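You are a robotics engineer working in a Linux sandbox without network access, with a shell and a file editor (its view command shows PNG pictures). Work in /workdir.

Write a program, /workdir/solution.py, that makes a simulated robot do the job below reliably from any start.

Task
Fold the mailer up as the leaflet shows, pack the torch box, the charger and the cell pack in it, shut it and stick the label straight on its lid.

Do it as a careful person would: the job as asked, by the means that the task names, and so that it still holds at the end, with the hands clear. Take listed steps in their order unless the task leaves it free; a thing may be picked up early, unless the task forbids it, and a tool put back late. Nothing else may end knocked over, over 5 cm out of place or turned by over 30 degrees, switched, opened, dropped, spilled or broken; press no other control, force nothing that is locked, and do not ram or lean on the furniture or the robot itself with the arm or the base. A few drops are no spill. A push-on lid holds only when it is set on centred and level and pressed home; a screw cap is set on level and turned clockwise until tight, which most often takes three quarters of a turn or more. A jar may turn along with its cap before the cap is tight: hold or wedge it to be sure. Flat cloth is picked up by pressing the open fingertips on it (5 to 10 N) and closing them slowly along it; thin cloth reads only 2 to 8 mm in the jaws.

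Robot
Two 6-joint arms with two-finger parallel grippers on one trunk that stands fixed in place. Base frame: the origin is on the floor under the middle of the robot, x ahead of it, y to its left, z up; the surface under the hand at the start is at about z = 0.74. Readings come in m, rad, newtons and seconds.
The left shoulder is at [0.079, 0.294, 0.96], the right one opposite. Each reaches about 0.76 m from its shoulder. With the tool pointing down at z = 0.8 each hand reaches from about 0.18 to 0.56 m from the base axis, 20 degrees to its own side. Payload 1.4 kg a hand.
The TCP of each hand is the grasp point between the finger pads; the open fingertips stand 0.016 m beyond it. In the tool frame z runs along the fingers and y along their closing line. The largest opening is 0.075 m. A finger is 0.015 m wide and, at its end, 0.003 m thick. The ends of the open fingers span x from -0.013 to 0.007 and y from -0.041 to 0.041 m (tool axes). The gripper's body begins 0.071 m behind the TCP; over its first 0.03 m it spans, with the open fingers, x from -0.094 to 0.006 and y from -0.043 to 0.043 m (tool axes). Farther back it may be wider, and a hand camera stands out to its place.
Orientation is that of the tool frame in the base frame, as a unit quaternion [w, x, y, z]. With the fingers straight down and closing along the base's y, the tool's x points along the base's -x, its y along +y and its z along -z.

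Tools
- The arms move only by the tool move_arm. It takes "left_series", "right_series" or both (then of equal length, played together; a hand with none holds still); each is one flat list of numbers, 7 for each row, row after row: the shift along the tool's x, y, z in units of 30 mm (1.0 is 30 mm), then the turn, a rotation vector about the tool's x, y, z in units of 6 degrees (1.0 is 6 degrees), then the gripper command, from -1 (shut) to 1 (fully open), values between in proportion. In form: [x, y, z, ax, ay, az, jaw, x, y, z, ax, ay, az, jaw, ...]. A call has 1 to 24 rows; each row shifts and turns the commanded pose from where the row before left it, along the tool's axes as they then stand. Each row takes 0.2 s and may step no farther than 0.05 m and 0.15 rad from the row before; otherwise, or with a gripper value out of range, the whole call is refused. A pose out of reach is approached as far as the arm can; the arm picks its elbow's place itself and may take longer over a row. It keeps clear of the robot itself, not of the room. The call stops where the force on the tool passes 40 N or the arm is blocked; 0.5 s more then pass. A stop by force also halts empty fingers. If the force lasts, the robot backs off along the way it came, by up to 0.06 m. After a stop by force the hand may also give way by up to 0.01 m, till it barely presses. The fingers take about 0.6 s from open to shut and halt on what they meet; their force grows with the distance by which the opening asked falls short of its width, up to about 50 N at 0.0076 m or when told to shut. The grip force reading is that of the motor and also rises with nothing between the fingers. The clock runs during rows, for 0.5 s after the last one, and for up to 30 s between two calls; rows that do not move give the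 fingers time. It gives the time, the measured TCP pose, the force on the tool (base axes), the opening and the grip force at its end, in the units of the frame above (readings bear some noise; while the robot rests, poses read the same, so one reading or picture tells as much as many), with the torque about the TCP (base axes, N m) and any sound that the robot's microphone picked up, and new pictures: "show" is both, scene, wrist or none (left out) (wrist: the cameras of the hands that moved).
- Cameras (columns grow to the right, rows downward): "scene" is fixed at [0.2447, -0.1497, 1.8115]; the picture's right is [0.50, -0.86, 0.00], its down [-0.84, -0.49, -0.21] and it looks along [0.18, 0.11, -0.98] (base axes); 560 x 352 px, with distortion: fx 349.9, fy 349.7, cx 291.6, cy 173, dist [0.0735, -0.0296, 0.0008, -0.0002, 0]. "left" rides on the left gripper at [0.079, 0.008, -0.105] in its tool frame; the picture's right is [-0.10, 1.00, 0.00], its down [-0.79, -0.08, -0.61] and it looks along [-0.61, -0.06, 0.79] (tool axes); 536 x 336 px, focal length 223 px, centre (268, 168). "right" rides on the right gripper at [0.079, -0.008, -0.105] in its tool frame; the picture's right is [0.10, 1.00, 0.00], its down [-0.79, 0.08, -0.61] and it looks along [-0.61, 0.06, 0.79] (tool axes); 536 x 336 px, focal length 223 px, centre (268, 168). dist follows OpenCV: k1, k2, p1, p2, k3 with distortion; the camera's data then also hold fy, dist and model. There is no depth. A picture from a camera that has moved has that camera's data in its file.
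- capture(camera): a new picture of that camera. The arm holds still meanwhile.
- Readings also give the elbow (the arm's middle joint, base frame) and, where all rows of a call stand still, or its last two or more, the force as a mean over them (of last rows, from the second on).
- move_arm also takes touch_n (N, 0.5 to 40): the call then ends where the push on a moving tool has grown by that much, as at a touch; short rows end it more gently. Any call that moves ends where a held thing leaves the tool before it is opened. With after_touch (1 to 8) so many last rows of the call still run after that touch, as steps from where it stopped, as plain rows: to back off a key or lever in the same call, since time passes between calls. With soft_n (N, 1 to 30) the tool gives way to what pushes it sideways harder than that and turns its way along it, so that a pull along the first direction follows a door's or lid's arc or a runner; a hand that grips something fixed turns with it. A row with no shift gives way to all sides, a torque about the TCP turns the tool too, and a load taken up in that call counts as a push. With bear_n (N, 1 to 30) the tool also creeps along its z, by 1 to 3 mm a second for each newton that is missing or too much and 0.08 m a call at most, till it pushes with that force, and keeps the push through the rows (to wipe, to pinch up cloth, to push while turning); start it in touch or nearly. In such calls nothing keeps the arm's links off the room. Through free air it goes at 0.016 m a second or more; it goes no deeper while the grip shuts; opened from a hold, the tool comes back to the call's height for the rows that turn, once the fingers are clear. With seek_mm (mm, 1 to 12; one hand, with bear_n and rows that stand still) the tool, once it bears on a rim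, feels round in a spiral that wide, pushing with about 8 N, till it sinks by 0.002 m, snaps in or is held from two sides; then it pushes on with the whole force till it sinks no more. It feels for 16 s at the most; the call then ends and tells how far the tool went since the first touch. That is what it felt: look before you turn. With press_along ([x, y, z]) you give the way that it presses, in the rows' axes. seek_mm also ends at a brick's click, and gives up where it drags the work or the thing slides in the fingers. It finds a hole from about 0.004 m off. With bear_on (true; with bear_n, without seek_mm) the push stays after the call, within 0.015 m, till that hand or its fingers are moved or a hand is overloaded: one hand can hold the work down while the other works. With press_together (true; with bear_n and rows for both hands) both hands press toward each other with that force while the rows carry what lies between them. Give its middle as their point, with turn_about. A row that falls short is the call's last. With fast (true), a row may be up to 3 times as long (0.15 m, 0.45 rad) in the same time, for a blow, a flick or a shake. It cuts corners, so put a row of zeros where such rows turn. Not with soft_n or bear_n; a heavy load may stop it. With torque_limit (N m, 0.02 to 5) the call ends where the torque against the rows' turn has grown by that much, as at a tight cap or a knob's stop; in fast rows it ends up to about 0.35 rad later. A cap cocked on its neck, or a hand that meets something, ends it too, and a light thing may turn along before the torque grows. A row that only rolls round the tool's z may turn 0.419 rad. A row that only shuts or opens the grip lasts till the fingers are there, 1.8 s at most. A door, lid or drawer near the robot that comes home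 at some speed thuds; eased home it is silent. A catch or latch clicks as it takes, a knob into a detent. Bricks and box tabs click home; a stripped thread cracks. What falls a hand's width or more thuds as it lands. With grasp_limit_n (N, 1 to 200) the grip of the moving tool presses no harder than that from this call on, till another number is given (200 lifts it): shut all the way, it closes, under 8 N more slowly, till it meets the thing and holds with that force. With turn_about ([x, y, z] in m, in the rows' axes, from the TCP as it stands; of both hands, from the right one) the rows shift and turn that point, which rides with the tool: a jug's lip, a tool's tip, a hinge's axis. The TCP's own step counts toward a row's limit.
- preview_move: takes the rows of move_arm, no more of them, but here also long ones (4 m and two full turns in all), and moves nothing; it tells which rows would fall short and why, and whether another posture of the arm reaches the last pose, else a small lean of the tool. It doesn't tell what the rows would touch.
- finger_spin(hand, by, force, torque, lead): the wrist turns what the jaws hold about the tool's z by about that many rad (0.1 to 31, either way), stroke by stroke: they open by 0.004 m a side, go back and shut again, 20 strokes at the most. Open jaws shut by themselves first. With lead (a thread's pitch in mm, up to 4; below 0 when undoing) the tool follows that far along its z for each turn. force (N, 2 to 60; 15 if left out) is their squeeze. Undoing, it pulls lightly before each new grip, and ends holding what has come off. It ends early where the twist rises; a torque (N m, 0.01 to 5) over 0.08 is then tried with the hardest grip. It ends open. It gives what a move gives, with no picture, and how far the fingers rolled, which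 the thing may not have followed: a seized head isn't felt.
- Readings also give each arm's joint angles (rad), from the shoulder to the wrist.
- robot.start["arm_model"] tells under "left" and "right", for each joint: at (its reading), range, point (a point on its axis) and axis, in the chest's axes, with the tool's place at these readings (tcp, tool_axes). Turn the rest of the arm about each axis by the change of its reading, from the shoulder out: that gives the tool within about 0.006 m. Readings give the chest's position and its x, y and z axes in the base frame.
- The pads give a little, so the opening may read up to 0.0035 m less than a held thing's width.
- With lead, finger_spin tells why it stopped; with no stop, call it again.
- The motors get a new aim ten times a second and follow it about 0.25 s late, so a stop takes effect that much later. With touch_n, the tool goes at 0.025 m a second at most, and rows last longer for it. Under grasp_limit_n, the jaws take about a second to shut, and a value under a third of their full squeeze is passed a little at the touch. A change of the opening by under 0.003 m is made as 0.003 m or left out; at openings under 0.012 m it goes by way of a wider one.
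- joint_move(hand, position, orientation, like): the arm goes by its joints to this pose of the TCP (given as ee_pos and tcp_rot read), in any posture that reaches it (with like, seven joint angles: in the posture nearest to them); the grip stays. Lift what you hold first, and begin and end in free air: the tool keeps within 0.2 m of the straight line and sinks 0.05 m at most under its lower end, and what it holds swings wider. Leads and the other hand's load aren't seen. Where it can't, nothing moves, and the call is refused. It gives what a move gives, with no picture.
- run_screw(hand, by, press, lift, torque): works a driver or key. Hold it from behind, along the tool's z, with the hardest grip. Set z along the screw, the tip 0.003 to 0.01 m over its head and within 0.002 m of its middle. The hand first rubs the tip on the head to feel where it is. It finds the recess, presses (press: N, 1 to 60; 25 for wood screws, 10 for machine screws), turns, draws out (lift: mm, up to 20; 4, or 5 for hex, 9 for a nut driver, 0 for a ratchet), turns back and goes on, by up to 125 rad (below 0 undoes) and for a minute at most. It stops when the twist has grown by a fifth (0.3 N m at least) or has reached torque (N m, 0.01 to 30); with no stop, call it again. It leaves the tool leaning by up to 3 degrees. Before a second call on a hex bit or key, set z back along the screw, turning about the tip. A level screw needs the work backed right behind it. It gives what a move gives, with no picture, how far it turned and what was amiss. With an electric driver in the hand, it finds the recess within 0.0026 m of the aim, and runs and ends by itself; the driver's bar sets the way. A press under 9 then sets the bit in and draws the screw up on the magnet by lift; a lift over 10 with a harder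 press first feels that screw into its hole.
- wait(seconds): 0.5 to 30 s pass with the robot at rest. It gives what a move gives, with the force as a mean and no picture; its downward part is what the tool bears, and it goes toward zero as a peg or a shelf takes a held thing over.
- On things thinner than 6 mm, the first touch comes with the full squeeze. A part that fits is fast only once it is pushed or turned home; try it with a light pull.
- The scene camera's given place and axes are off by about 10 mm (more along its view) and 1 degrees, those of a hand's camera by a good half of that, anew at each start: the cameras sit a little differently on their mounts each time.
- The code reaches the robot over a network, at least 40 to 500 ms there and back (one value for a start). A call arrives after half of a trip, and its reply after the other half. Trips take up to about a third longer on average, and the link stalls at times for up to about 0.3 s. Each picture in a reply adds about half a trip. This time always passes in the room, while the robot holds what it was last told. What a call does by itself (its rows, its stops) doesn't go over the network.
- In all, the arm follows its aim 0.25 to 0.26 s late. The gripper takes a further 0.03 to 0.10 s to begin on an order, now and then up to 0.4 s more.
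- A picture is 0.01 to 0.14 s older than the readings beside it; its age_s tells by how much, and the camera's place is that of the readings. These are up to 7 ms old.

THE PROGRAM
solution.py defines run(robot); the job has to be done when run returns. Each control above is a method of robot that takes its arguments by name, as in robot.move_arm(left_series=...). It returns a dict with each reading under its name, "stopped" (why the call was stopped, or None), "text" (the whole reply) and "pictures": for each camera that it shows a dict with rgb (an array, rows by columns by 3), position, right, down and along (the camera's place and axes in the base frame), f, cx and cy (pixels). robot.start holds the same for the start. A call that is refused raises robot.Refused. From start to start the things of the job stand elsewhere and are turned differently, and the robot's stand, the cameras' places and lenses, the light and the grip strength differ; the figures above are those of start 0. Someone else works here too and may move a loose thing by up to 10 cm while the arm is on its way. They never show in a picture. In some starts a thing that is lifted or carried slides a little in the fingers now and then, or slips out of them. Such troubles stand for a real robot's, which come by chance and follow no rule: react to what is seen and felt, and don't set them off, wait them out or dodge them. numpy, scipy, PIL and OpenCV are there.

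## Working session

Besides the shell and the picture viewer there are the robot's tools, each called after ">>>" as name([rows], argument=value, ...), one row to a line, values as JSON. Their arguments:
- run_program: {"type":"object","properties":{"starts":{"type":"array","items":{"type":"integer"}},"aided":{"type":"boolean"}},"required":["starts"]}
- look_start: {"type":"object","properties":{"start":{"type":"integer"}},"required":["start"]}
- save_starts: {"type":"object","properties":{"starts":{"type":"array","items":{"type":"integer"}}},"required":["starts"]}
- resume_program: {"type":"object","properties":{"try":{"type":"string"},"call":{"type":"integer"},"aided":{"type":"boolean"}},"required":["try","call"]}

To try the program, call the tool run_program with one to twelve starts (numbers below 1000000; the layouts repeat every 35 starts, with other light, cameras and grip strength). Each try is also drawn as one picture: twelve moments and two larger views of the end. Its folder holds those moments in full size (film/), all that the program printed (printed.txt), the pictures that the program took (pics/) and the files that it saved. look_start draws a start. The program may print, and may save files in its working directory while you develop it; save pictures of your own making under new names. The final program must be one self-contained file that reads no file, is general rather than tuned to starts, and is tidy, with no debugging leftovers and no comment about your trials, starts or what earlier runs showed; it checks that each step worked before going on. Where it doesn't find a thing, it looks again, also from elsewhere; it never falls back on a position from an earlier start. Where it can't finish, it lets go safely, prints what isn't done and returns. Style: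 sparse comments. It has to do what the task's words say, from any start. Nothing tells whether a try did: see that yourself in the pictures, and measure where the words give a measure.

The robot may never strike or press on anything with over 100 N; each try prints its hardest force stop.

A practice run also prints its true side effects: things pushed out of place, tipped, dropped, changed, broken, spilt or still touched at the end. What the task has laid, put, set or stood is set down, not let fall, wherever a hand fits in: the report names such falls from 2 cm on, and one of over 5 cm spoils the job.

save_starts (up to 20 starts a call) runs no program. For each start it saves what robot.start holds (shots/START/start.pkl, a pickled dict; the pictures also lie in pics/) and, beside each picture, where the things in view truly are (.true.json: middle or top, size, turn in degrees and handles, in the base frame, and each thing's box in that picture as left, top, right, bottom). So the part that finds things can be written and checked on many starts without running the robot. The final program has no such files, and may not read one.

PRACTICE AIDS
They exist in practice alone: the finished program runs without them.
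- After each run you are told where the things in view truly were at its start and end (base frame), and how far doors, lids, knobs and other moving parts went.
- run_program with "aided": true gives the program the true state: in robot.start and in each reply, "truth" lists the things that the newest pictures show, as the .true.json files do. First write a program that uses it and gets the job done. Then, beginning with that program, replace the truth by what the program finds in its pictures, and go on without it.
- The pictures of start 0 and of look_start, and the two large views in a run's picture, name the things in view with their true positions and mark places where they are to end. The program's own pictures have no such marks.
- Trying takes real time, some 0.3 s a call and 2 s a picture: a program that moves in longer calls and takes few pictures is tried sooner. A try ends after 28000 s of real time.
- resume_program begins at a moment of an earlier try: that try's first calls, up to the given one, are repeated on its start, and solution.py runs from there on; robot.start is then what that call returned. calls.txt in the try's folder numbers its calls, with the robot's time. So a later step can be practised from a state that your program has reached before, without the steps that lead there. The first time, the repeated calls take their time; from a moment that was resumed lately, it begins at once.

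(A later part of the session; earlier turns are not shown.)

```bash
cd /workdir; ls; cat b.sh; cat final.py; wc -l lib.py card.py see.py world.py eyes.py hands.py sites.py job.py job2.py devh.py
```

```text
b.sh
cal1.py
cal2.py
calibs.py
cam.py
card.py
clr.py
crop.py
dev.py
devh.py
dk.py
dry.py
dry2.py
dry3.py
eo.py
eo2.py
eo3.py
eyes.py
final.py
geo.py
hands.py
hs.sh
job.py
job2.py
layouts.pkl
lg.sh
lib.py
lidp.py
lk.py
ll.sh
m1.py
m2.py
m3.py
m4.py
m5.py
m6.py
m7.py
m8.py
m9.py
mh.py
mh2.py
mk.sh
mont.py
ms.py
old
opt1.py
opt2.py
opt3.py
outl.py
pb.py
pe.py
pf.py
pf2.py
pf3.py
pics
poses.pkl
pr.sh
probe.py
px.py
rec.py
res.py
resume.py
runs
see.py
shots
sites.py
solution.py
start0
stats.py
t1.py
t2.py
t3.py
t4.py
t5.py
ti.py
tp.py
tp2.py
tp3.py
v
world.py
xl.py
#!/bin/bash
# b.sh main.py : builds the dev solution, with cached calibrations
python - <<'P'
import glob,pickle,base64,zlib
C={}
for f in sorted(glob.glob('runs/*/calib.pkl')):
    try: k,v=pickle.load(open(f,'rb')); C[k]=v
    except Exception: pass
open('calibs.py','w').write('\nCALIBS = pickle.loads(zlib.decompress(base64.b64decode(%r)))\n'%base64.b64encode(zlib.compress(pickle.dumps(C))))
P
./mk.sh lib.py card.py see.py world.py eyes.py hands.py sites.py job.py job2.py devh.py calibs.py "$@"
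# builds the self-contained program: python final.py [out]
import sys,ast,re
out=[]
for f in 'lib card see world eyes hands sites job job2'.split():
    for l in open(f+'.py').read().splitlines():
        if l.endswith('#d'): continue
        if l.endswith('#D'): l=l[4:-2].rstrip()
        out.append(l)
s=re.sub(r'\n{4,}','\n\n\n','\n'.join(out))+'\n'
ast.parse(s); open(sys.argv[1] if len(sys.argv)>1 else 'solution.py','w').write(s); print(len(out),'lines')
   296 lib.py
    69 card.py
   303 see.py
    98 world.py
   259 eyes.py
   207 hands.py
   214 sites.py
   469 job.py
   424 job2.py
   145 devh.py
  2484 total
```

```bash
cd /workdir; cat job.py
```

```text
# The hand's lean along a back ear's way round its hinge, with the back wall at 55 and at 90 degrees.
EAR_ANGLES = (-18, 25, 70, 105, 140, 180)
EAR_TURNS = vec([(63, 15, -63), (35, 49, -61), (39, 59, -35), (33, 56, -8), (26, 45, 11), (26, 42, 32)],
                [(84, 14, -59), (48, 39, -50), (62, 52, -39), (43, 55, 2), (21, 42, 23), (11, 16, 44)])

# Rolling a side flap: the hand's swing and lean, its opening, the outer fingertip (mm), and its push inward and down (N).
ROLL = [(62, 40, 70, -135, 16, 36, 0, 0), (62, 40, 70, -100, 16, 38, 4, 0), (45, 43, 62, -100, 17, 38, 4, 4), (25, 47, 55, -100, 19, 35, 4, 6),
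        (10, 50, 48, -100, 22, 28, 3, 8), (0, 50, 38, -100, 24, 22, 2, 9), (0, 50, 27, -100, 24, 21, 1, 7)]
ON_EARS = 0.55 * TIP + 0.45 * PALM
SAG = rad(11)


def sprung(side):
    """A side flap's hinges when it has been rolled in and has sprung open again."""
    return {side + 'o': 52, side + 't': 41, side + 'i': 70}


class Job(Sites):
    backed, stuck_at = False, None

    def until(self, what, done, step, tries=3):
        for _ in range(tries):
            if done():
                return
            step()
        if not done():
            raise Stuck('could not ' + what)

    def land(self, hand, u, v, turn, finger=0):
        self.go(hand, self.at(hand, u, v, 16, turn, finger), step=0.02)
        self.go(hand, self.at(hand, u, v, -8, turn, finger), step=0.005, rest=1)
        return self.tip(hand, finger)[2]

    def pin(self, hand, u, v, turn, force=20):
        """Presses the blank on the table with a fingertip; true if it bears."""
        self.land(hand, u, v, turn)
        self.go(hand, self.pushing(hand, self.pose(hand), -EZ * force), step=0.012, tries=0)
        self.say('pin', hand)  #d
        if spread(self.cmd[hand], self.pose(hand)) < 0.015:
            self.unpin(hand)
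            return False
        return True

    def unpin(self, hand, rise=0.04):
        self.go(hand, [raised(self.pose(hand), 0.003), raised(self.pose(hand), rise)], step=0.02)

    def on_panel(self, name, u, v, z=1.5, **angles):
        """Where a point of the flat blank now is (mm)."""
        return apply(fold({**self.angle, **angles})[name], vec(u, v, z) / 1000) * 1000

    def lift_ear(self):
        """Drags the left back ear up by its edge."""
        turn, finger, v = (90, 15, -12), 35, 85
        at = lambda u, z: self.at(L, u, v, z, turn, finger)
        z = self.land(L, -165, v, turn, finger)
        self.go(L, [at(-165, z - 3), at(-121, z - 3)], step=0.008)
        self.go(L, [at(-117, z + 20), at(-105, z + 45)])
        self.go(L, at(-175, z + 45), step=0.02)
        self.look(['scene', L], 3, eLB=(15, 10), B=(0, 2))
        self.say('ear', L, z)  #d

    def raise_back(self):
        """Turns the back wall up a little by its ear, and presses the ear flat again."""
        pin = (-25, 25, (90, 22, -15))
        self.travel_both((self.at(L, -165, 85, 50, (90, 15, -12), 35), 0.07), (self.at(R, *pin[:2], 50, pin[2]), 0))
        if not (self.unmoved() and self.pin(R, *pin)):
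            return
        self.until('lift an ear', lambda: self.angle['eLB'] > 12, self.lift_ear, 4)
        turn, finger, v = (90, -8, -42), 20, 92
        self.go(L, (self.at(L, -190, v, 40, turn, finger), 0.04))
        z = self.land(L, -172, v, turn, finger)
        self.go(L, [self.at(L, u, v, z + 1, turn, finger) for u in (-165, -116)], step=0.008)
        G = self.at(L, -104, v, z + 12, turn)
        self.go(L, (G, 0), step=0.004, rest=3, grasp_limit_n=30)
        self.say('grip', L, z)  #d
        swing = lambda a: self.M @ fold({'B': a})['B'] @ inv(self.M) @ G
        self.go(L, [swing(a) for a in (15, 30, 45, 60, 45, 25)], step=0.008, turn=0.08)
        self.go(L, [(swing(25), 0.02), swing(25), swing(25) @ frame(-EZ * 0.07)], step=0.015)
        self.say('swung')  #d
        press = lambda v, z: self.at(L, -138, v, z, (90, 5, -20))
        self.go(L, [(press(74, 65), 0), press(74, 35)])
        self.go(L, press(77, 4), step=0.008, rest=1)
        self.say('flat', L)  #d
        self.go(L, [press(76, 40), press(85, 80)])
        self.unpin(R)
        self.look(B=(16, 8), eLB=(5, 8))
        self.say('raised')  #d

    def behind_lid(self, a, force=0, out=0):
        """A finger behind the lid, on its way round the back wall's hinge."""
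        s, c, r = np.sin(rad(a)), np.cos(rad(a)), np.interp(a, [50, 100], [135, 112])
        turn = (90, np.interp(a, [0, 60], [20, 0]), np.interp(a, [25, 60], [-55, -70]))
        return self.at(L, np.interp(a, [0, 60], [-80, -58]) - out, 61.5 + r * c, r * s + 3, turn, 0, (0, -force * s, force * c))

    def leave_lid(self, *angles):
        exits = [T for T in (self.behind_lid(angles[-1], out=out) for out in (125, 100, 70, 40)) if self.reach(L, T) > 0.004]
        self.go(L, [self.behind_lid(a) for a in angles] + exits[:1], step=0.025)

    def fold_back(self):
        """Gets a finger under the lid and lays the back wall well over."""
        turn, first = (0, -7, 36), max(1, self.angle['B'] - 30)
        v = next((v for v in (-42, -36, -30) if self.reach(R, forcing(R, self.at(R, -50, v, 0, turn), -EZ * 20, TIP)) > 0.004), -24)
        self.travel_both((raised(self.behind_lid(first, out=110), 0.04), 0), (self.at(R, -50, v, 50, turn), 0))
        if not (self.unmoved() and self.pin(R, -50, v, turn)):
            return
        self.go(L, [self.behind_lid(first + 6, out=95), self.behind_lid(first, out=80), self.behind_lid(first)], step=0.01)
        self.say('in', L)  #d
        self.go(L, [self.behind_lid(a, a / 40 * (a > 50)) for a in (10, 20, 30, 45, 60, 75, 90, 105, 120, 135) if a > first], step=0.02, rest=1)
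        self.say(135, L)  #d
        self.leave_lid(120, 100, 80, 60, 45)
        self.unpin(R)
        self.look(shift=10, B=(65, 10), lid=(5, 6), tuck=(0, 4), eLB=(5, 6), eRB=(0, 3), wL=(5, 6))
        self.say('back')  #d

    def tip_over(self):
        """Lays the mailer on its back."""
        B = self.angle['B']

        def lid(a, before=5, u=-20):
            s, c = np.sin(rad(a)), np.cos(rad(a))
            return self.at(L, u, 61.5 + 140 * c - before * s, 140 * s + before * c, (90, 42, 0))
        self.stand_off(R)
        self.travel(L, lid(B, 70, -40), 0)
        self.go(L, lid(B, 20))
        self.go(L, [lid(a) for a in (B - 15, B - 30, 20)], step=0.012)
        self.go(L, [self.at(L, -30, 160, 190, (90, 42, 0)), self.at(L, -220, 100, 230, (70, 30, 0))], step=0.04)
        self.look(shift=10, floor=(B - 6, 8), B=(B - 6, 8), lid=(0, 4))
        self.say('over')  #d

    def on_front(self, hand, bend=90, tilt=0, back=0):
        """The hand on the front wall; steeper than a slanting wall where the trunk is in its way."""
        slant, place = 90 - tilt - bend, self.on_panel('F', -62, -95.5, floor=tilt, F=bend)
        offers = [self.at(hand, *place, (0, 27, slant - steep)) @ frame(-EZ * back) for steep in range(0, 45, 7) if steep <= max(slant, 0)]
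        return max(offers, key=lambda T: min(self.reach(hand, T), 0.004))

    def fold_front(self):
        """Takes the front wall of the mailer that lies on its back, and brings it down upright."""
        self.until('tip the mailer over', lambda: self.angle['floor'] > 25, self.tip_over)
        t, F, B = (self.angle[k] for k in ('floor', 'F', 'B'))
        self.stand_off(L)
        self.travel(R, self.on_front(R, F, t, 0.07), 0.075)
        self.go(R, self.on_front(R, F, t), step=0.025)
        self.go(R, (self.on_front(R, F, t), 0), rest=4, grasp_limit_n=30)
        self.say('grip', R)  #d
        if not self.holds(R, 0.003, 0.002):
            self.go(R, [(self.on_front(R, F, t), 0.075)] * 3 + [self.on_front(R, F, t, 0.07)])
            self.look(shift=15, otherwise={'floor': 0}, floor=(t, 15), B=(B, 8))
            return
        way, start = [], self.M
        for s in (0.2, 0.4, 0.6, 0.8, 1):
            self.M = blend(start, self.sites['left ears'], s * s)
            way.append(self.on_front(R, F + s * (90 - F), t * (1 - s) ** 1.7))
        way += [self.on_front(R, a) for a in (100, 110, 120, 128) if self.reach(R, self.on_front(R, a)) > 0.004]
        self.go(R, way, step=0.02, rest=1)
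        self.say('over', len(way), R)  #d
        self.go(R, [*way[:4:-1], self.on_front(R, 80), self.on_front(R)], step=0.02)
        self.settle(R, self.on_front(R))
        self.say('down', R)  #d
        self.holder, self.grip = R, inv(self.M) @ self.on_front(R)
        self.follow()
        self.look(shift=8, otherwise={}, F=(90, 3), B=(B, 8), floor=(0, 2))
        self.take_hold(R)

    def hold_front(self, hand):
        """Takes the upright front wall, over from the other hand if that holds it."""
        self.travel(hand, self.on_front(hand, back=0.07), 0.04)
        if not (self.holder or self.unmoved()):
            return
        self.go(hand, self.on_front(hand), step=0.02)
        self.settle(hand, self.on_front(hand), 1)
        self.go(hand, (self.cmd[hand], 0), rest=4, grasp_limit_n=30)
        self.say('taken', hand)  #d
        if not self.holds(hand, 0.003, 0.002):
            self.let_go(hand, 0.04, 0.07)
            self.look()
            return
        if self.holder:
            self.let_go(self.holder, 0.03, 0.07)
        self.take_hold(hand)

    def take_hold(self, hand):
        self.holder, self.grip = hand, inv(self.M) @ self.pose(hand)

    def follow(self):
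        """The held mailer is where the hand has got to."""
        T = self.M @ self.grip
        D = self.pose(self.holder) @ inv(T)
        self.M = frame((apply(D, T[:3, 3]) - T[:3, 3]) * [1, 1, 0]) @ about(T[:3, 3], EZ * rotvec(D[:3, :3])[2]) @ self.M

    def carry(self, stage):
        """Slides the held mailer to a stage's site."""
        goal, hand = self.sites[stage], self.holder
        for near in (0.012, 0.025):
            if spread(self.M, goal) > near:
                if spread(self.M, goal) > 0.04:
                    self.stand_off(OTHER[hand])
                self.go(hand, [raised(blend(self.M, goal, s) @ self.grip, 0.002) for s in (0.25, 0.5, 0.75, 1)], step=0.02)
                self.settle(hand, goal @ self.grip)
                self.follow()
                self.look(shift=12)
                self.say('carried', goal, hand)  #d
                self.take_hold(hand)

    def hold_side(self, hand, v=-8, z=25, lean=32):
        at = lambda z: self.at(hand, -95, v, z, (90, lean, 0))
        while lean > 10 and min(self.reach(hand, at(z)), self.reach(hand, at(95))) < 0.002:
            lean -= 7
        self.travel(hand, at(95), 0.034)
        if self.holder or self.unmoved():
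            self.go(hand, at(z), step=0.02)
            self.go(hand, (at(z), 0), rest=6, grasp_limit_n=30)
            self.say('hold', hand)  #d
            if self.holds(hand, 0.0095, 0.004):
                self.take_hold(hand)
            else:
                self.let_go(hand, 0.034)
                self.look()

    def steady(self, hand, *grip):
        """Makes this hand the one that holds the box, by its side wall."""
        before = self.holder
        self.until('take hold of a side wall', lambda: self.holder == hand, lambda: self.hold_side(hand, *grip))
        if before == OTHER[hand]:
            self.let_go(before, 0.03)

    def bracing(self, level, force):
        """The holder's command against a push on the box (N, in the mailer's frame)."""
        return self.pushing(self.holder, level, -self.M[:3, :3] @ force)

    def let_go(self, hand, jaw=0.04, back=0):
        T = self.pose(hand)
        self.go(hand, [T, (T, jaw), T, T, T @ frame(-EZ * back) if back else raised(T, 0.075)], step=0.025)
        if self.holder == hand:
            self.holder = None

    def round_ear(self, hand, wall, psi, rho=None):
        """A finger on an ear that stands at the angle psi."""
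        v, rho = (np.interp(psi, [30, 110], [87, 80]), rho or 42) if wall == 'B' else (-91.5, rho or 38)
        turn = (0, 32, np.interp(psi, [0, 90], [10, 0]))
        if wall == 'B':
            turns = EAR_TURNS[0] + (EAR_TURNS[1] - EAR_TURNS[0]) * np.clip((self.angle['B'] - 55) / 35, 0, 1)
            turn = [np.interp(psi, EAR_ANGLES, column) for column in turns.T]
        u, v, z = self.on_panel(wall, -95 - rho * np.cos(rad(psi)), v, 1.5 + rho * np.sin(rad(psi)))
        offers = [self.at(hand, u, v + max(0, 15 - z), max(z, 15), turn + vec(swing, 0, 0)) for swing in (0, 8, 16, 24)]
        return max(offers, key=lambda T: min(self.reach(hand, T), 0.012))

    def fold_ear(self, hand, wall):
        name, wing = f'e{hand[0].upper()}{wall}', 'w' + hand[0].upper()
        way = lambda *a: self.round_ear(hand, wall, *a)
        first = max(self.angle[name] - 22, -18) if wall == 'B' else self.angle[name] - 30
        if wall == 'B':
            self.travel(hand, raised(way(first + 8, 100), 0.02), 0)
            self.go(hand, way(first + 4, 78), step=0.01)
            self.settle(hand, way(first + 4, 78), 1)
            self.go(hand, self.cmd[hand] @ inv(way(first + 4, 78)) @ way(first), step=0.01)
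            self.say('behind', hand)  #d
        else:
            self.travel(hand, raised(way(first), 0.06), 0)
        arc = np.linspace(first, 182 if wall == 'B' else 190, 11)
        for part in (arc[:5], arc[5:8], arc[8:]):
            self.go(hand, [way(a) for a in part], step=0.012)
            self.say('arc', spread(self.pose(hand), self.cmd[hand]), hand)  #d
            if self.stopped or spread(self.pose(hand), self.cmd[hand]) > 0.028:
                self.say('blocked', hand)  #d
                self.go(hand, [self.pose(hand), self.pose(hand) @ frame(-EZ * 0.08)], step=0.02)
                self.follow()
                self.stand_off(hand)
                self.look(shift=10, otherwise={name: 70, wing: 40}, **{k: (self.angle[k], 15) for k in ('B', name, wing)})
                return
        self.go(hand, [way(160), way(130), way(130) @ frame(-EZ * 0.08) if wall == 'B' else raised(way(130), 0.06)], step=0.02)
        self.follow()
        self.look(['scene', hand], 3, hand, B=(self.angle['B'] - 4, 8), **{name: (88, 12)})
        self.say('off')  #d

    def fold_ears(self, hand):
        for wall in 'BF':
            self.until('fold in an ear', lambda: self.angle[f'e{hand[0].upper()}{wall}'] > 72, lambda: self.fold_ear(hand, wall), 5)

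    def land_palm(self, T):
        """Bears down on the ears; a hand that stands too high slides down the one that it holds."""
        self.go(R, self.pushing(R, T, -EZ * 14, ON_EARS), step=0.012, rest=2)
        if self.tip(R)[2] > 12:
            for force in (14, 19, 24):
                self.bear(force, 7)
                self.say('slid down', force, R, self.hinge_z())  #d
                if self.tip(R)[2] < 11:
                    break
            self.bear(14, 40)

    def hold_ears(self):
        """The right hand sets the back wall upright by its ear, which brings its palm down on the front ear."""
        def swing(a, lean):
            return self.M @ fold({'B': a - 96})['B'] @ inv(self.M) @ self.at(R, -95, 30, 12, (90, 53 + lean, 0))
        self.until('fold in an ear', lambda: self.angle['eRF'] > 82, lambda: self.fold_ear(R, 'F'))
        B = self.angle['B']
        lean = next((a for a in (0, 10, 20) if all(self.reach(R, swing(B, a) @ frame(-EZ * d)) > 0.004 for d in (0, 0.07))), 30)
        self.travel(R, swing(B, lean) @ frame(-EZ * 0.07), 0.036)
        self.go(R, swing(B, lean), step=0.015)
        self.settle(R, swing(B, lean), 1)
        self.go(R, (self.cmd[R], 0), rest=4, grasp_limit_n=40)
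        self.say('ear held', lean, R, self.hinge_z())  #d
        if self.holds(R, 0.003, 0.002):
            way = [self.pushing(R, swing(B + s * (96 - 1.5 * lean - B), lean), -EZ * 3 * s) for s in (0.25, 0.5, 0.75, 1)]
            self.go(R, way, step=0.008, turn=0.07)
            self.say('swung', R, self.hinge_z())  #d
            if not lean:
                self.land_palm(swing(96, 0))
                self.follow()
                self.look(shift=4, B=(88, 8), F=(90, 3))
                self.say('palm', R, self.hinge_z())  #d
                if self.angle['B'] > 82:
                    self.let_go(L, 0.04, 0.07)
                    self.take_hold(R)
                    return
        self.let_go(R, 0.036, 0.075)
        self.follow()
        self.look(B=(58, 12), eRF=(86, 8))

    def ease_wing(self, hand):
        """Pushes a wing back, out of the side flap's way."""
        def at(angle):
            a = rad(angle)
            return self.at(hand, *self.on_panel('lid', -87 - 41 * np.cos(max(a, 0)), 195, 41 * np.sin(a) + 6), (90, 55, 0))
        name = 'w' + hand[0].upper()
        first = min(self.angle[name], 70) + 35
        self.travel(hand, frame(-self.M[:3, 1] * 0.02) @ at(first), 0)
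        self.go(hand, [at(a) for a in np.linspace(first, -48, 5)] + [at(40)], step=0.012)
        self.angle.update({name: 0, 'lid': self.angle['lid'] - 6})
        self.say('eased', hand)  #d

    def under_flap(self, hand, a, r=100, jaw=0):
        turn = (90, np.interp(a, [15, 65], [25, 40]), -60)
        return self.at(hand, -101 - r * np.cos(rad(a)), 16, 2 + r * np.sin(rad(a)), turn, -jaw / 2), jaw / 1000

    def raise_flap(self, hand):
        """The holder tilts the mailer, so that a finger gets under the side flap; the jaws then open beneath it."""
        n, level, under = hand[0].upper(), self.cmd[self.holder], lambda *a: self.under_flap(hand, *a)
        tilted = about(apply(self.M, EX * 0.099 * SIDE[hand]), self.M[:3, 1] * rad(8) * SIDE[hand]) @ level
        first = np.clip(self.angle[n + 'o'] - 12, 0, 50)
        self.travel(hand, *under(12 + first, 165))
        self.move(**{hand: under(3.5 + first, 160), self.holder: tilted}, step=0.015, rest=1)
        self.say('tilted', hand)  #d
        self.go(hand, under(6 + first, 105), step=0.015)
        self.say('in', hand)  #d
        self.move(**{hand: [under(20 + 0.6 * first), under(35 + 0.3 * first)], self.holder: level}, step=0.015)
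        self.go(hand, [under(50), under(65)] + [under(65, 100, jaw) for jaw in (14, 28, 42, 56, 70)], step=0.015)
        self.follow()
        self.look(['scene', hand], 3, **{n + 'o': (58, 12)}, **{n + p: (max(self.angle[n + p], 9), 8) for p in 'ti'})
        self.say('up', hand)  #d

    def bear(self, force, grip=14):
        """The right hand bears on the ears; a light grip lets them turn."""
        self.go(R, self.pushing(R, self.pose(R), -EZ * force, ON_EARS), step=0.012, rest=3, grasp_limit_n=grip)
        return apply(self.pose(R), ON_EARS)[2]

    def ease_walls(self):
        """Lets the front and back walls lean out a little: the side wall's top only just fits between them."""
        low = self.bear(14)
        self.say('borne', R)  #d
        for force in (3, 1, 0, -1):
            high = self.bear(force)
            self.say('ease', high - low, R)  #d
            if high > low + 0.0022:
                break

    def roll_side(self, hand):
        """One finger stands behind the outer wall, the other rolls the rest of the flap over it and down; true if it went down."""
        n, holder, heavier = hand[0].upper(), self.holder, 0
        if hand == L or self.angle['w' + n] > 5 or self.angle[n + 'o'] > 20:
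            self.ease_wing(hand)
        self.raise_flap(hand)
        if self.angle[n + 'o'] < 35:
            return False
        if hand == L:
            self.ease_walls()
        level = self.cmd[holder]
        for k, (side, lean, jaw, u, v, z, inward, down) in enumerate(ROLL):
            for _ in range(3):
                way = self.at(hand, u, v, z, (90, lean, -side), jaw / 2, (inward, 0, -down - heavier)), jaw / 1000
                self.insist(**{hand: way, holder: self.bracing(level, EX * SIDE[hand] * inward)}, step=0.012)
                self.say(side, jaw, heavier, hand)  #d
                got = self.tip(hand, jaw / 2)
                heavier = np.clip(heavier + 0.2 * (got[2] - z), -4, 9) if down else 0
                if got[2] < z + 8 or not down:
                    break
            caught = k == 1 and self.tip(hand)[0] < -104
            if caught:
                break
        self.go(holder, level, step=0.012)
        rolled = not caught and got[2] < z + 16
        if not rolled:
            self.go(holder, (level, 0), grasp_limit_n=40)
            self.go(hand, [self.pose(hand), self.under_flap(hand, 75, 120, 70), self.under_flap(hand, 60, 170, 70)], step=0.015)
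        self.follow()
        if not rolled:
            self.look(otherwise=sprung(n), **{n + 'o': (55, 20), n + 't': (15, 20), n + 'i': (10, 20), 'w' + n: (20, 15)})
            self.say('not rolled', caught)  #d
        return rolled

    def lock(self, hand):
        """Pinches the rolled wall and presses its tabs home with the palm."""
        at = lambda z, force=0, point=PALM: self.at(hand, -95, 24, z, (90, 50, 0), 0, (0, 0, -force), point)
        n, clicks = hand[0].upper(), self.clicks
        for _ in range(5):
            for squeeze in (25, 35, 48, 48, 48):
                self.insist(**{hand: (at(21), 0)}, step=0.008, rest=6, grasp_limit_n=squeeze)
                self.say('pinch', squeeze, hand)  #d
                if self.width(hand) < 0.0108:
                    break
            if self.width(hand) < 0.004:
                break
            for force in (8, 16, 22, 27) if self.width(hand) < 0.013 else ():
                self.go(hand, (at(14, force), 0), step=0.01, rest=5, grasp_limit_n=10)
                self.say('palm', force, hand)  #d
                if self.clicks > clicks + 1 or self.stopped:
                    break
                if hand == L and force == 16:
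                    self.bear(12)
            if self.clicks > clicks:
                break
            if hand == L:
                self.ease_walls()
            self.go(hand, [at(20), (at(20), 0.032), at(20), at(18, 12, TIP)], step=0.012, rest=2)
            self.say('again', hand)  #d
        self.go(hand, [at(20), (at(20), 0.034), at(20), raised(at(20), 0.07)], step=0.02)
        if hand == L and self.clicks == clicks:
            self.go(R, (self.cmd[R], 0), grasp_limit_n=40)
        self.follow()
        hinges = {n + 'o': (90, 8), n + 't': (82, 8), n + 'i': (98, 12), f'e{n}F': (90, 2), f'e{n}B': (90, 2)}
        self.look(otherwise=sprung(n) if self.clicks < clicks + 2 else {}, B=(88, 5), F=(89, 3), **hinges)
        self.say('locked', self.clicks - clicks)  #d

    def lock_side(self, hand):
        n = hand[0].upper()

        def step():
            if self.roll_side(hand):
                self.lock(hand)
        self.until('lock a side wall', lambda: self.angle[n + 't'] + self.angle[n + 'i'] > 165, step, 4)

    def back_step(self):
        if self.angle['B'] > 10:
            self.fold_back()
        elif spread(self.M, self.sites['flat']) < 0.018:
            self.raise_back()
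        else:
            self.slide(self.sites['flat'])

    def erect(self):
        self.until('fold up the back wall', lambda: self.angle['B'] > 50, self.back_step, 20)
        self.mark('back')  #d
        self.until('fold up the front wall', lambda: self.holder == R, self.fold_front)
        self.mark('front')  #d
        self.fold_ears(L)
        self.until('take over the front wall', lambda: self.holder == L, lambda: self.hold_front(L))
        self.carry('right ears')
        self.fold_ears(R)
        self.mark('ears')  #d
        self.carry('left side')
        self.until('set the back wall upright', lambda: self.holder == R, self.hold_ears, 5)
        self.mark('upright')  #d
        self.lock_side(L)
        self.mark('left')  #d
        self.steady(L)
        self.carry('right side')
        self.lock_side(R)
        self.mark('right')  #d
```

```bash
cd /workdir; cat job2.py
```

```text
    def fetch(self):
        """Brings the open box back to where it is packed and shut."""
        self.until('take hold of the box', lambda: self.holder == L, lambda: self.hold_front(L))
        self.carry('packing')
        self.let_go(L, 0.034)
        for hand in HANDS:
            self.stand_off(hand)
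        self.look()

    def in_box(self, T, height):
        return (np.abs(apply(inv(self.M), T[:3, 3])) < [0.08, 0.05, height]).all()

    def lower_in(self, hand, T, shove):
        """Lowers the held item to T (the hand's pose in the mailer's frame) and slides it in from the right by `shove`."""
        above = lambda: frame(self.M[:3, 0] * shove + EZ * 0.08) @ self.M @ T
        self.approach(**{hand: lambda: (above(), 0)})
        self.settle(hand, above())
        self.go(hand, raised(self.cmd[hand], -0.068), step=0.015)
        if shove:
            self.go(hand, frame(-self.M[:3, 0] * shove) @ self.cmd[hand], step=0.008)
        self.go(hand, raised(self.cmd[hand], -0.015), step=0.005, rest=1)
        self.say('put', hand)  #d
        if not self.in_box(self.pose(hand), 0.055):
            self.go(hand, raised(self.pose(hand), 0.03), step=0.015)

    def pack(self, name, u, shove):
        """Sets an item on the mailer's floor at u; one that has slipped and fallen in is taken again, if the fingers fit."""
        if spread(self.M, self.sites['packing']) > 0.045:
            self.fetch()
        P = self.find(name)
        margin, hand, G = self.best_grasp(name, [P], grasps((35, 30, 40)))
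        inside = self.in_box(P, 0.01)
        if inside:
            self.fallen.append(name)
            room = card_gap(body(hand, raised(P @ G, 0.004), span(name, G) + 0.014), self.M, self.angle).min()
            self.say('inside', name, hand, margin, room)  #d
            if min(margin, room) < -0.007 or self.fallen.count(name) > 2:
                self.packed.append(name)
                return
        elif margin < 0.002:
            self.park(name, card_balls(self.M, self.angle) + [0, 0, 0, 0.03])
            _, hand, G = self.best_grasp(name, [self.things[name]], grasps((35, 30, 40)))
        held = self.pick(hand, name, G, 0.014 if inside else 0.028)
        if held is None:
            return
        place = flat(u, 0.005, np.pi * (G[1, 0] > 0), 0.003)
        try:
            self.lift(hand, 0.08 if inside else 0.035)
            self.until(f'get the {name} into the box', lambda: self.in_box(self.pose(hand), 0.055), lambda: self.lower_in(hand, place @ held, shove))
            self.release(hand, name, self.M @ place, 0.085)
            self.record('packed', CAMERAS, name=name)  #d
            self.say('at', self.true_place(name))  #d
            self.packed.append(name)
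        except Slipped:
            self.lose(hand, name)
        self.stand_off(hand)

    def riding(self, panel, G, **angles):
        """The pose G, given for the upright lid, carried along with `panel`."""
        return self.M @ fold({**self.angle, **angles})[panel] @ inv(fold({'B': 90})[panel]) @ inv(self.M) @ G

    def grip_edge(self, hand, panel, G, jaw):
        """Takes a panel of the standing lid from above, with fingers that never lean toward the robot."""
        def pose(rise=0):
            T = self.riding(panel, G)
            back = max(0.03 - T[:3, 2] @ self.M[:3, 1], 0)
            return about(apply(T, TIP), self.M[:3, 0] * back) @ T @ frame(-EZ * rise)
        self.travel(hand, pose(0.055), jaw)
        self.look(**{name: (self.angle[name], 6) for name in ('lid', panel)})
        self.go(hand, [pose(0.05), pose()], step=0.02)
        self.go(hand, (pose(), 0), rest=6, grasp_limit_n=32)
        self.say('grip', hand)  #d
        if not self.holds(hand, 0.003, 0.002):
            self.let_go(hand, jaw, 0.055)
            self.look(**{name: (self.angle[name], 12) for name in ('lid', panel)})
            return False
        return True

    def bend_wing(self, hand):
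        """Gives a wing a first bend, by its top edge."""
        name, G = 'w' + hand[0].upper(), lambda: self.at(hand, -124, 61.5, 146, (0, 30, 0))
        pose = lambda wing, rise=0: self.riding(name, G(), B=90, lid=0, **{name: wing}) @ frame(-EZ * rise)
        if self.grip_edge(hand, name, G(), 0.05):
            self.go(hand, [pose(w) for w in (35, 50, 70, 85, 102, 80, 55) if self.reach(hand, pose(w)) > 0.003], step=0.012)
            self.say('bent', hand)  #d
            self.go(hand, [(pose(*a), 0.025) for a in ((55,), (54,), (53,), (52, 0.06))], step=0.02)
            self.follow()
            self.look(lid=(0, 6), **{name: (47, 10)})
            self.say('wing')  #d

    def pinch_wing(self, hand):
        """Sweeps a wing in from the side and pinches it against the lid, so that it stays square to it."""
        def pose(wing, r, behind, force=0, jaw=None):
            jaw = r * np.sin(rad(wing)) + behind + 3 if jaw is None else jaw
            p = self.on_panel('lid', -92 - r * np.cos(rad(wing)), 195, -behind)
            return self.at(hand, *p, (0, 57, self.angle['B'] + self.angle['lid'] - 90), max(jaw, 6) / 2, (force, 0, 0)), jaw / 1000

        def sweep(*way, **options):
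            brace = [self.bracing(level, EX * SIDE[hand] * 0.6 * a[3]) for a in way]
            self.insist(**{hand: [pose(*a) for a in way], self.holder: brace}, **options)
            self.say(way[-1][0], hand)  #d
        level = self.cmd[self.holder]
        self.travel(hand, *pose(14, 62, 10))
        sweep((25, 38, 10, 0), (50, 36, 10, 1), (70, 38, 9, 3), step=0.008)
        sweep((90, 42, 8, 4), (115, 44, 5, 4), step=0.008)
        sweep((135, 44, 2, 3), step=0.008)
        sweep((150, 40, 0, 2), (165, 37, 0, 1), (175, 36, 0, 0, 0), step=0.002, rest=4, grasp_limit_n=30)
        self.insist(**{hand: [pose(*a) for a in ((160, 38, 2), (135, 44, 6), (100, 42, 9), (70, 45, 10), (35, 66, 12))]}, step=0.008)
        self.follow()
        self.look(lid=(self.angle['lid'], 6), **{'w' + hand[0].upper(): (88, 8)})
        self.say('wing')  #d

    def backstop(self, u=-45, v=68, z=35):
        return self.at(R, u, v, z, (90, 4 + (v - 68) / 2, -38))

    def back_up(self):
        """Sets a finger behind the back wall."""
        if not self.backed:
            self.travel(R, self.backstop(-75, 90, 45), 0)
            self.go(R, [self.backstop(v=78), self.backstop()], step=0.015)
            self.backed = True

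    def back_off(self):
        if self.backed:
            self.go(R, [self.backstop(v=82), self.backstop(-90, 90, 70)], step=0.02)
            self.backed = False

    def bend_tuck(self):
        """Bends the tuck flap forward by its edge, and the lid back under it."""
        G = lambda: self.at(L, -10, 61.5, 214, (0, 47, 0))
        grasp = lambda turn, lid, rise=0: self.riding('tuck', G(), B=90, lid=lid, tuck=turn - lid) @ frame(-EZ * rise)
        if not self.grip_edge(L, 'tuck', G(), 0.06):
            return
        level, way = self.cmd[R], [(40, -13, 2), (55, -20, 3), (68, -26, 3.5), (77, -30, 3.5), (85, -32, 3.5)]
        way = [(self.pushing(L, grasp(*a), self.M[:3, 1] * force), force) for *a, force in way if self.reach(L, grasp(*a)) > 0.004]
        self.insist(left=[T for T, _ in way], right=[self.bracing(level, EY * 0.6 * force) for _, force in way], step=0.012)
        self.say('turned', len(way), L)  #d
        self.insist(left=[grasp(66, -15), grasp(62, 2)], right=level, step=0.012)
        self.go(L, [(grasp(62, 2), 0.03)] * 2 + [grasp(60, 2, 0.055)], step=0.02)
        self.follow()
        self.look(lid=(0, 8), tuck=(58, 10))
        self.mark('tuck')  #d

    def astride(self, lid, depth, jaw, behind=0, tilt=0, force=0, along=0):
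        """The left hand over the lid's edge; its rear finger lies `depth` mm down the lid."""
        p = self.on_panel('lid', 6, 244 - depth, -behind, B=90, lid=lid)
        return self.at(L, *p, (0, 59, lid - tilt), max(jaw, 6) / 2, (0, along * 0.3, -force - along)), jaw / 1000

    def vee(self, lid, force):
        return self.astride(lid, 45, 50, 0, 28, force)

    def take_lid(self):
        """Folds the tuck flap over until flap and lid lie between the fingers; true if they do."""
        _, v, z = self.on_panel('tuck', 0, 282, 0, tuck=min(self.angle['tuck'], 70))
        front = lambda v, z: self.at(L, 8, v, z, (8, 60, -24), -29)
        self.travel(L, front(v, z + 28), 0.058)
        self.go(L, [front(v, z + 8), front(min(v - 3, 14), 192)], step=0.008)
        self.say('landed', L)  #d
        self.go(L, self.astride(17, 17, 56, 0, 40, 1), step=0.008, rest=1)
        self.say('behind', L)  #d
        for way in ([(25, 54, 37, 2.5), (33, 52, 33, 4)], [(40, 50, 30, 4.5)]):
            self.insist(left=[self.astride(16, depth, jaw, 0, tilt, along=force) for depth, jaw, tilt, force in way], step=0.006)
            self.say(way[-1][0], L)  #d
        for force in (3, 4.5, 6, 7.5):
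            self.insist(left=self.vee(14, force), step=0.005, rest=1)
            _, ahead, high = apply(inv(self.M) @ self.pose(L), TIP) - apply(inv(self.M) @ self.vee(14, 0)[0], TIP)
            self.say('vee', ahead, high, L)  #d
            if high < 0.006:
                break
        return abs(ahead) < 0.02 and high < 0.014

    def shut_lid(self):
        """Holds lid and tuck flap between the fingers, and brings them down into the box."""
        self.let_go(R, 0.026)
        self.back_up()
        self.say('backed', R)  #d
        if not self.take_lid():
            self.insist(left=[self.vee(12, 0), self.astride(10, 30, 70, 10, 22), self.astride(6, -70, 70, 15, 10)], step=0.015)
            self.look(shift=12, lid=(8, 8), tuck=(60, 15))
            return
        for way in ([(20, 3), (28, 4), (40, 4)], [(54, 4), (68, 5)]):
            self.insist(left=[self.vee(*a) for a in way], step=0.01)
            self.say('lowered', way[-1][0], L)  #d
        for jaw, tilt in ((52, 39), (54, 50), (60, 60), (72, 66)):
            self.insist(left=self.astride(71, 48, jaw, 0, tilt, 6), step=0.006)
        self.say('tilted', L)  #d
        self.press_lid()

    def press_lid(self, force=16):
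        self.go(L, [self.astride(90, 48, 72, 0, 85, f) for f in (6, force)], step=0.008, rest=3)
        self.say('pressed', L)  #d
        self.go(L, [self.astride(90, 48, 72, 10, 85), self.astride(90, 48, 72, 70, 85)], step=0.015)
        self.look(lid=(88, 8), tuck=(92, 3), wL=(90, 2), wR=(90, 2))
        self.say('shut')  #d

    def lid_step(self):
        if self.angle['lid'] > 60:
            self.travel(L, *self.astride(self.angle['lid'], 48, 72, 30, self.angle['lid'] - 5))
            return self.press_lid(22)
        hand = R if self.angle['wR'] < 80 else L
        wing = self.angle['w' + hand[0].upper()]
        self.back_off()
        self.steady(OTHER[hand], -27, 40, 47)
        self.carry('packing')
        if wing < 32:
            self.bend_wing(hand)
        elif wing < 80:
            self.pinch_wing(hand)
        elif self.angle['tuck'] < 48:
            self.bend_tuck()
        else:
            self.shut_lid()

    def seat_wall(self, hand):
        """Presses a side wall's top down once more, since holding the box by it has drawn it up a little."""
        turns = [(back, 0, side) for back in (0, 25) for side in (0, 15, -15, 30, -30)]
        turn = max(turns, key=lambda turn: min(0.02, *(self.reach(hand, self.at(hand, -98, 0, z, turn)) for z in (20, 110))))
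        at = lambda z, force=0: self.at(hand, -98, 0, z, turn, 0, (0, 0, -force))
        self.approach(**{hand: lambda: (at(100), 0)})
        self.go(hand, at(76), step=0.012)
        self.settle(hand, at(76), 1)
        off = self.cmd[hand] @ inv(at(76))
        self.go(hand, [off @ at(65, force) for force in (0, 8, 18)], step=0.008, rest=3)
        self.say('seat', turn, hand)  #d
        self.go(hand, [off @ at(65), at(100)], step=0.015)
        self.stand_off(hand)

    def label_grip(self, P, style, bend, pitch, jaw=0, back=0):
        """The pose whose lower finger lies under a near corner of a label at P, turned up by `bend`."""
        corner, lean = style
        b, p, turn = rad(bend), rad(pitch), ori(90 - 90 * corner, lean, corner * (90 - pitch))
        tip = vec(30 * corner, -16 - 31.7 * np.cos(b), 31.7 * np.sin(b)) + (16 - back) * vec(0, np.cos(p), -np.sin(p))
        return P @ frame((tip + jaw / 2 * vec(0, np.sin(p), np.cos(p))) / 1000 - turn @ TIP, turn), jaw / 1000

    def label_place(self, style):
        return self.M @ frame([0.004 * (style[0] < 0), -0.002, 0.0645])

    def laying(self, style, slope, rise=0, back=0):
        """The held label slopes down to its far edge, which lies on the lid."""
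        P = self.label_place(style)
        tilt = about(apply(P, [0, 0.0475, 0]), -P[:3, 0] * rad(slope))
        return raised(tilt @ self.label_grip(P, style, 22 - slope, 22 - slope, 0, back)[0], rise / 1000)

    def label_ways(self):
        """For each style of grip: the margin with which it takes the label, its pitch, and how far it can turn the label up."""
        P = self.things['feeder'] @ LABEL_ON_FEEDER

        def ease(style, pitch, top):
            way = [(-14, pitch, 45, 70), (-14, pitch, 45), (pitch, pitch, 0), (top, top, 0), (top, top, 0, 50)]
            poses = [self.label_grip(P, style, *a)[0] for a in way]
            margin = min(0.03, *(self.reach(R, T) for T in poses + [frame(P[:3, :3] @ [0, 0.016, 0.02]) @ poses[3]]))
            return margin - 1e-4 * (abs(style[1] - 10) + abs(pitch - 35) + 4 * (88 - top) + 10 * style[0] + 10)
        styles = [(corner, lean) for corner in (-1, 1) for lean in range(-20, 35, 10)]
        return {s: max((ease(s, p, t), p, t) for p in (25, 35, 45, 55, 65, 72) for t in (88, 80, 72)) for s in styles}

    def label_margins(self, ways):
        """A function that tells each style's margin for a place of the box."""
        poses = {s: [inv(self.M) @ self.laying(s, *a) for a in ((22, 40), (2, 6, 30))] for s in sorted(ways, key=ways.get)[-7:]}
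        return lambda M: {s: min(ways[s][0], *(self.reach(R, M @ T) for T in some)) + 0.1 * ways[s][0] for s, some in poses.items()}

    def peel(self, P):
        """Draws the gripped edge up and back over the label, rocking it, until the label gives; true if it does."""
        def pose(ahead, up, roll):
            offers = [frame(P[:3, :3] @ [0, a, up]) @ about(apply(T, TIP), P[:3, 1] * rad(r)) @ T
                      for a in (ahead, ahead / 2, 0, -0.01) for r in (roll, 0)]
            return max(offers, key=lambda U: min(self.reach(R, U), 0.008))
        T = self.cmd[R]
        for ahead, up in ((0.012, 0.014), (0.022, 0.02), (0.032, 0.025), (0.04, 0.03)):
            way = [pose(0, 0.005, 0), pose(ahead / 2, up / 2, 8), pose(ahead, up, -8), pose(ahead, up, 0)]
            self.insist(right=way, step=0.004, turn=0.06, rest=2)
            risen = (apply(self.pose(R), TIP) - apply(T, TIP))[2]
            self.say('peel', up, risen, self.force(R), self.label_state())  #d
            if up > 0.015 and risen > up - 0.007:
                self.insist(right=[pose(0.012, 0.045, 0), pose(0, 0.07, 0), pose(0, 0.1, 0)], step=0.006)
                return True
        self.insist(right=[T, (T, 0.02), T, T @ frame(-EZ * 0.05)], step=0.006)
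        return False

    def take_label(self, style, pitch, top):
        """Takes the label's free edge between the fingers and peels it off the feeder; true if it came."""
        feeder = self.things['feeder']
        label = feeder @ LABEL_ON_FEEDER
        at = lambda *a: self.label_grip(label, style, *a)
        jaw = min(18 + 16 * np.tan(rad(pitch)) + 12 / np.cos(rad(pitch)), 75)
        if not self.hover(R, 'feeder', at(-14, pitch, jaw)[0], jaw / 1000) or norm((self.things['feeder'] - feeder)[:2, 3]) > 0.025:
            return False
        self.things['feeder'] = feeder
        self.go(R, at(-14, pitch, jaw, 30), step=0.015)
        self.settle(R, at(-14, pitch, jaw, 30)[0])
        off = self.cmd[R] @ inv(at(-14, pitch, jaw, 30)[0])
        shifted = lambda *way: [(off @ T, w) for T, w in (at(*a) for a in way)]
        self.go(R, shifted((-14, pitch, jaw)), step=0.01, rest=1)
        self.say('under', apply(inv(label) @ self.pose(R), TIP) * 1000, apply(inv(label) @ at(-14, pitch, jaw)[0], TIP) * 1000, self.label_state())  #d
        self.go(R, shifted(*[(b, pitch, jaw) for b in np.linspace(0, pitch, 4)]), step=0.005, rest=1)
        self.go(R, shifted(*[(pitch, pitch, w) for w in np.linspace(jaw, 0, 7)]), step=0.005, rest=3, grasp_limit_n=200)
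        self.go(R, shifted(*[(p, p) for p in np.linspace(pitch, top, 5)]), step=0.005, rest=1)
        self.say('gripped', self.width(R), self.label_state())  #d
        return self.peel(label)

    def see_label(self, P):
        """The shift and turn, from P, of the label that the scene picture shows over the lid; None if it shows none."""
        shot, step = self.shot('scene'), 0.0015
        px = shot.project(apply(P, np.dstack([*np.mgrid[-55:56, -55:56] * step, np.zeros((111, 111))])))
        table = np.median(self.plan_view(shot, shot.light)[self.bare])
        white = np.clip(5 * (shot.light / table - 1.05), 0, 1) * np.clip(2 - 8 * np.abs(shot.hue), 0, 1) * (1 - shot.hidden)
        votes, offers = shot.sample(white - np.clip(6 * shot.hue - 0.8, 0, 1) * (1 - shot.hidden), px, 0), []
        for yaw in rad(np.arange(-24, 25)):
            mask = np.zeros((89, 89), np.uint8)
            square = (SHAPE['label'][[0, 1, 3, 2]] @ rot(EZ * yaw).T)[:, 1::-1] / step + 44
            cv2.fillConvexPoly(mask, np.int32(16 * square), 255, cv2.LINE_AA, 4)
            _, score, _, (j, i) = cv2.minMaxLoc(cv2.matchTemplate(votes, np.float32(mask), cv2.TM_CCORR))
            offers.append((score / mask.sum(), (i - 11) * step, (j - 11) * step, yaw))
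        score, *place = max(offers)
        self.record('label', CAMERAS, P=P)  #d
        self.say('seen', score, flat(*place), self.label_state())  #d
        return flat(*place, 0) if score > 0.25 else None

    def lay_label(self, style):
        """Lays the label on from its far edge, pins it with the other hand, lets go and presses it down all over."""
        def press(u, v, z, force=0):
            u, v, _ = apply(inv(self.M) @ self.label_place(style), [u / 1000, v / 1000, 0]) * 1000
            return self.at(L, u, v, z, (90, 5, -28), 0, (0, 0, -force))
        flat_grip = self.label_grip(np.eye(4), style, 0, 0)[0]
        self.load[R] = placed(inv(flat_grip), vec(*[[u, v, 0, 0.008] for u in (-0.045, 0, 0.045) for v in (-0.045, 0, 0.045)]))
        self.approach(left=lambda: (self.at(L, -140, -40, 200, (0, 30, 0)), 0), right=lambda: (self.laying(style, 22, 40), 0))
        self.settle(R, self.laying(style, 22, 40))
        off, P = self.cmd[R] @ inv(self.laying(style, 22, 40)), self.label_place(style)
        slip = self.see_label(self.pose(R) @ inv(flat_grip) @ about(-EY * 0.03, -EX * SAG))
        self.load[R] = NOTHING
        if slip is None and self.spot('feeder', ['scene'], 0.14) is not None:
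            return
        if slip is not None and (norm(slip[:2, 3]) > 0.005 or abs(heading(slip)) > 0.05):
            off = off @ P @ inv(slip) @ inv(P)
        self.go(R, off @ self.laying(style, 22, 15), step=0.01)
        self.go(R, [off @ self.laying(style, a) for a in (22, 15, 8, 2)], step=0.004, rest=2)
        self.say(self.label_state())  #d
        self.travel(L, press(-25, 28, 100))
        self.go(L, [press(-25, 28, 75), press(-25, 28, 64), press(-25, 28, 64, 10)], step=0.008, rest=2)
        self.go(R, (off @ self.laying(style, 2, 6), 0.014), rest=3)
        self.go(R, [off @ self.laying(style, 2, *a) for a in ((3, 31), (45, 33))], step=0.006)
        self.go(L, [press(-25, 28, 64), press(-25, 28, 80)], step=0.01)
        self.stand_off(R)
        self.say(self.label_state())  #d
        for u, v in ((0, 32), (32, 32), (32, 0), (0, 0), (-32, 0), (-32, -32), (0, -32), (32, -32)):
            self.go(L, [press(u, v, 80), press(u, v, 64), press(u, v, 64, 10), press(u, v, 64, 10), press(u, v, 64), press(u, v, 80)], step=0.012)
        self.stand_off(L)
        self.look()
        self.stuck_at = self.see_label(self.label_place(style))

    def label_step(self):
        self.stand_off(R)
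        self.find('feeder')
        self.look()
        ways = self.label_ways()
        margins = self.label_margins(ways)
        ease = lambda M: max(margins(M).values())
        if ease(self.M) < 0.006 or self.M[0, 3] < 0.37:
            goal = self.site('labelling', ease)[0]
            if spread(goal, self.M) > 0.015:
                self.nudge(goal)
        style = max(margins(self.M), key=margins(self.M).get)
        self.say('label', style, *ways[style][1:], ease(self.M))  #d
        if self.take_label(style, *ways[style][1:]):
            self.lay_label(style)

    def prepare(self):
        self.survey()
        self.mark('survey')  #d
        margins = self.label_margins(self.label_ways())
        self.plan(lambda M: max(margins(M).values()))
        self.mark('parked')  #d

    def fill(self):
        self.fetch()
        self.packed, self.fallen = [], []
        for name, u, shove in (('torch box', -0.036, 0), ('charger', -0.01, 0.025), ('cell pack', 0.037, 0)):
            self.until('pack the ' + name, lambda: name in self.packed, lambda: self.pack(name, u, shove), 6)
            self.drill('retake', name, u, shove)  #d
        self.mark('packed')  #d

    def shut(self):
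        self.until('shut the lid', lambda: self.angle['lid'] > 84, self.lid_step, 14)
        self.back_off()
        self.stand_off(R)
        for hand in HANDS:
            self.seat_wall(hand)
        self.mark('shut')  #d

    def stick(self):
        self.drill('nudge')  #d
        self.until('stick the label on', lambda: self.stuck_at is not None, self.label_step, 5)
        self.mark('label')  #d
        if abs(heading(self.stuck_at)) > rad(10):
            raise Stuck('the label sticks askew')

    def clear_off(self):
        """Sets down what is carried, lets go of the mailer and takes the hands away."""
        for hand in HANDS:
            try:
                if self.girth[hand]:
                    self.set_down(hand, *self.taken)
                self.load[hand] = NOTHING
                if spread(self.pose(hand), aside(hand)) > 0.03:
                    self.let_go(hand, max(self.width(hand), 0.03))
                    self.stand_off(hand)
            except (Stuck, Slipped, self.robot.Refused):
                print(f'The {hand} hand may not be clear.')


def run(robot):
    job = Job(robot)
    job.robot = Spy(robot)  #d
    steps = [('find the things', job.prepare), ('fold up the mailer', job.erect), ('pack the three items', job.fill),
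             ('shut the lid', job.shut), ('stick the label straight on', job.stick)]
    for k, (_, step) in enumerate(steps):
        try:
            step()
        except Done: return print('budget')  #d
        except Exception as trouble:
            print(traceback.format_exc(limit=-3), file=LOG)  #d
            print(f'Stopped: {trouble}. Not done:', '; '.join(what for what, _ in steps[k:]))
            break
    job.clear_off()
```

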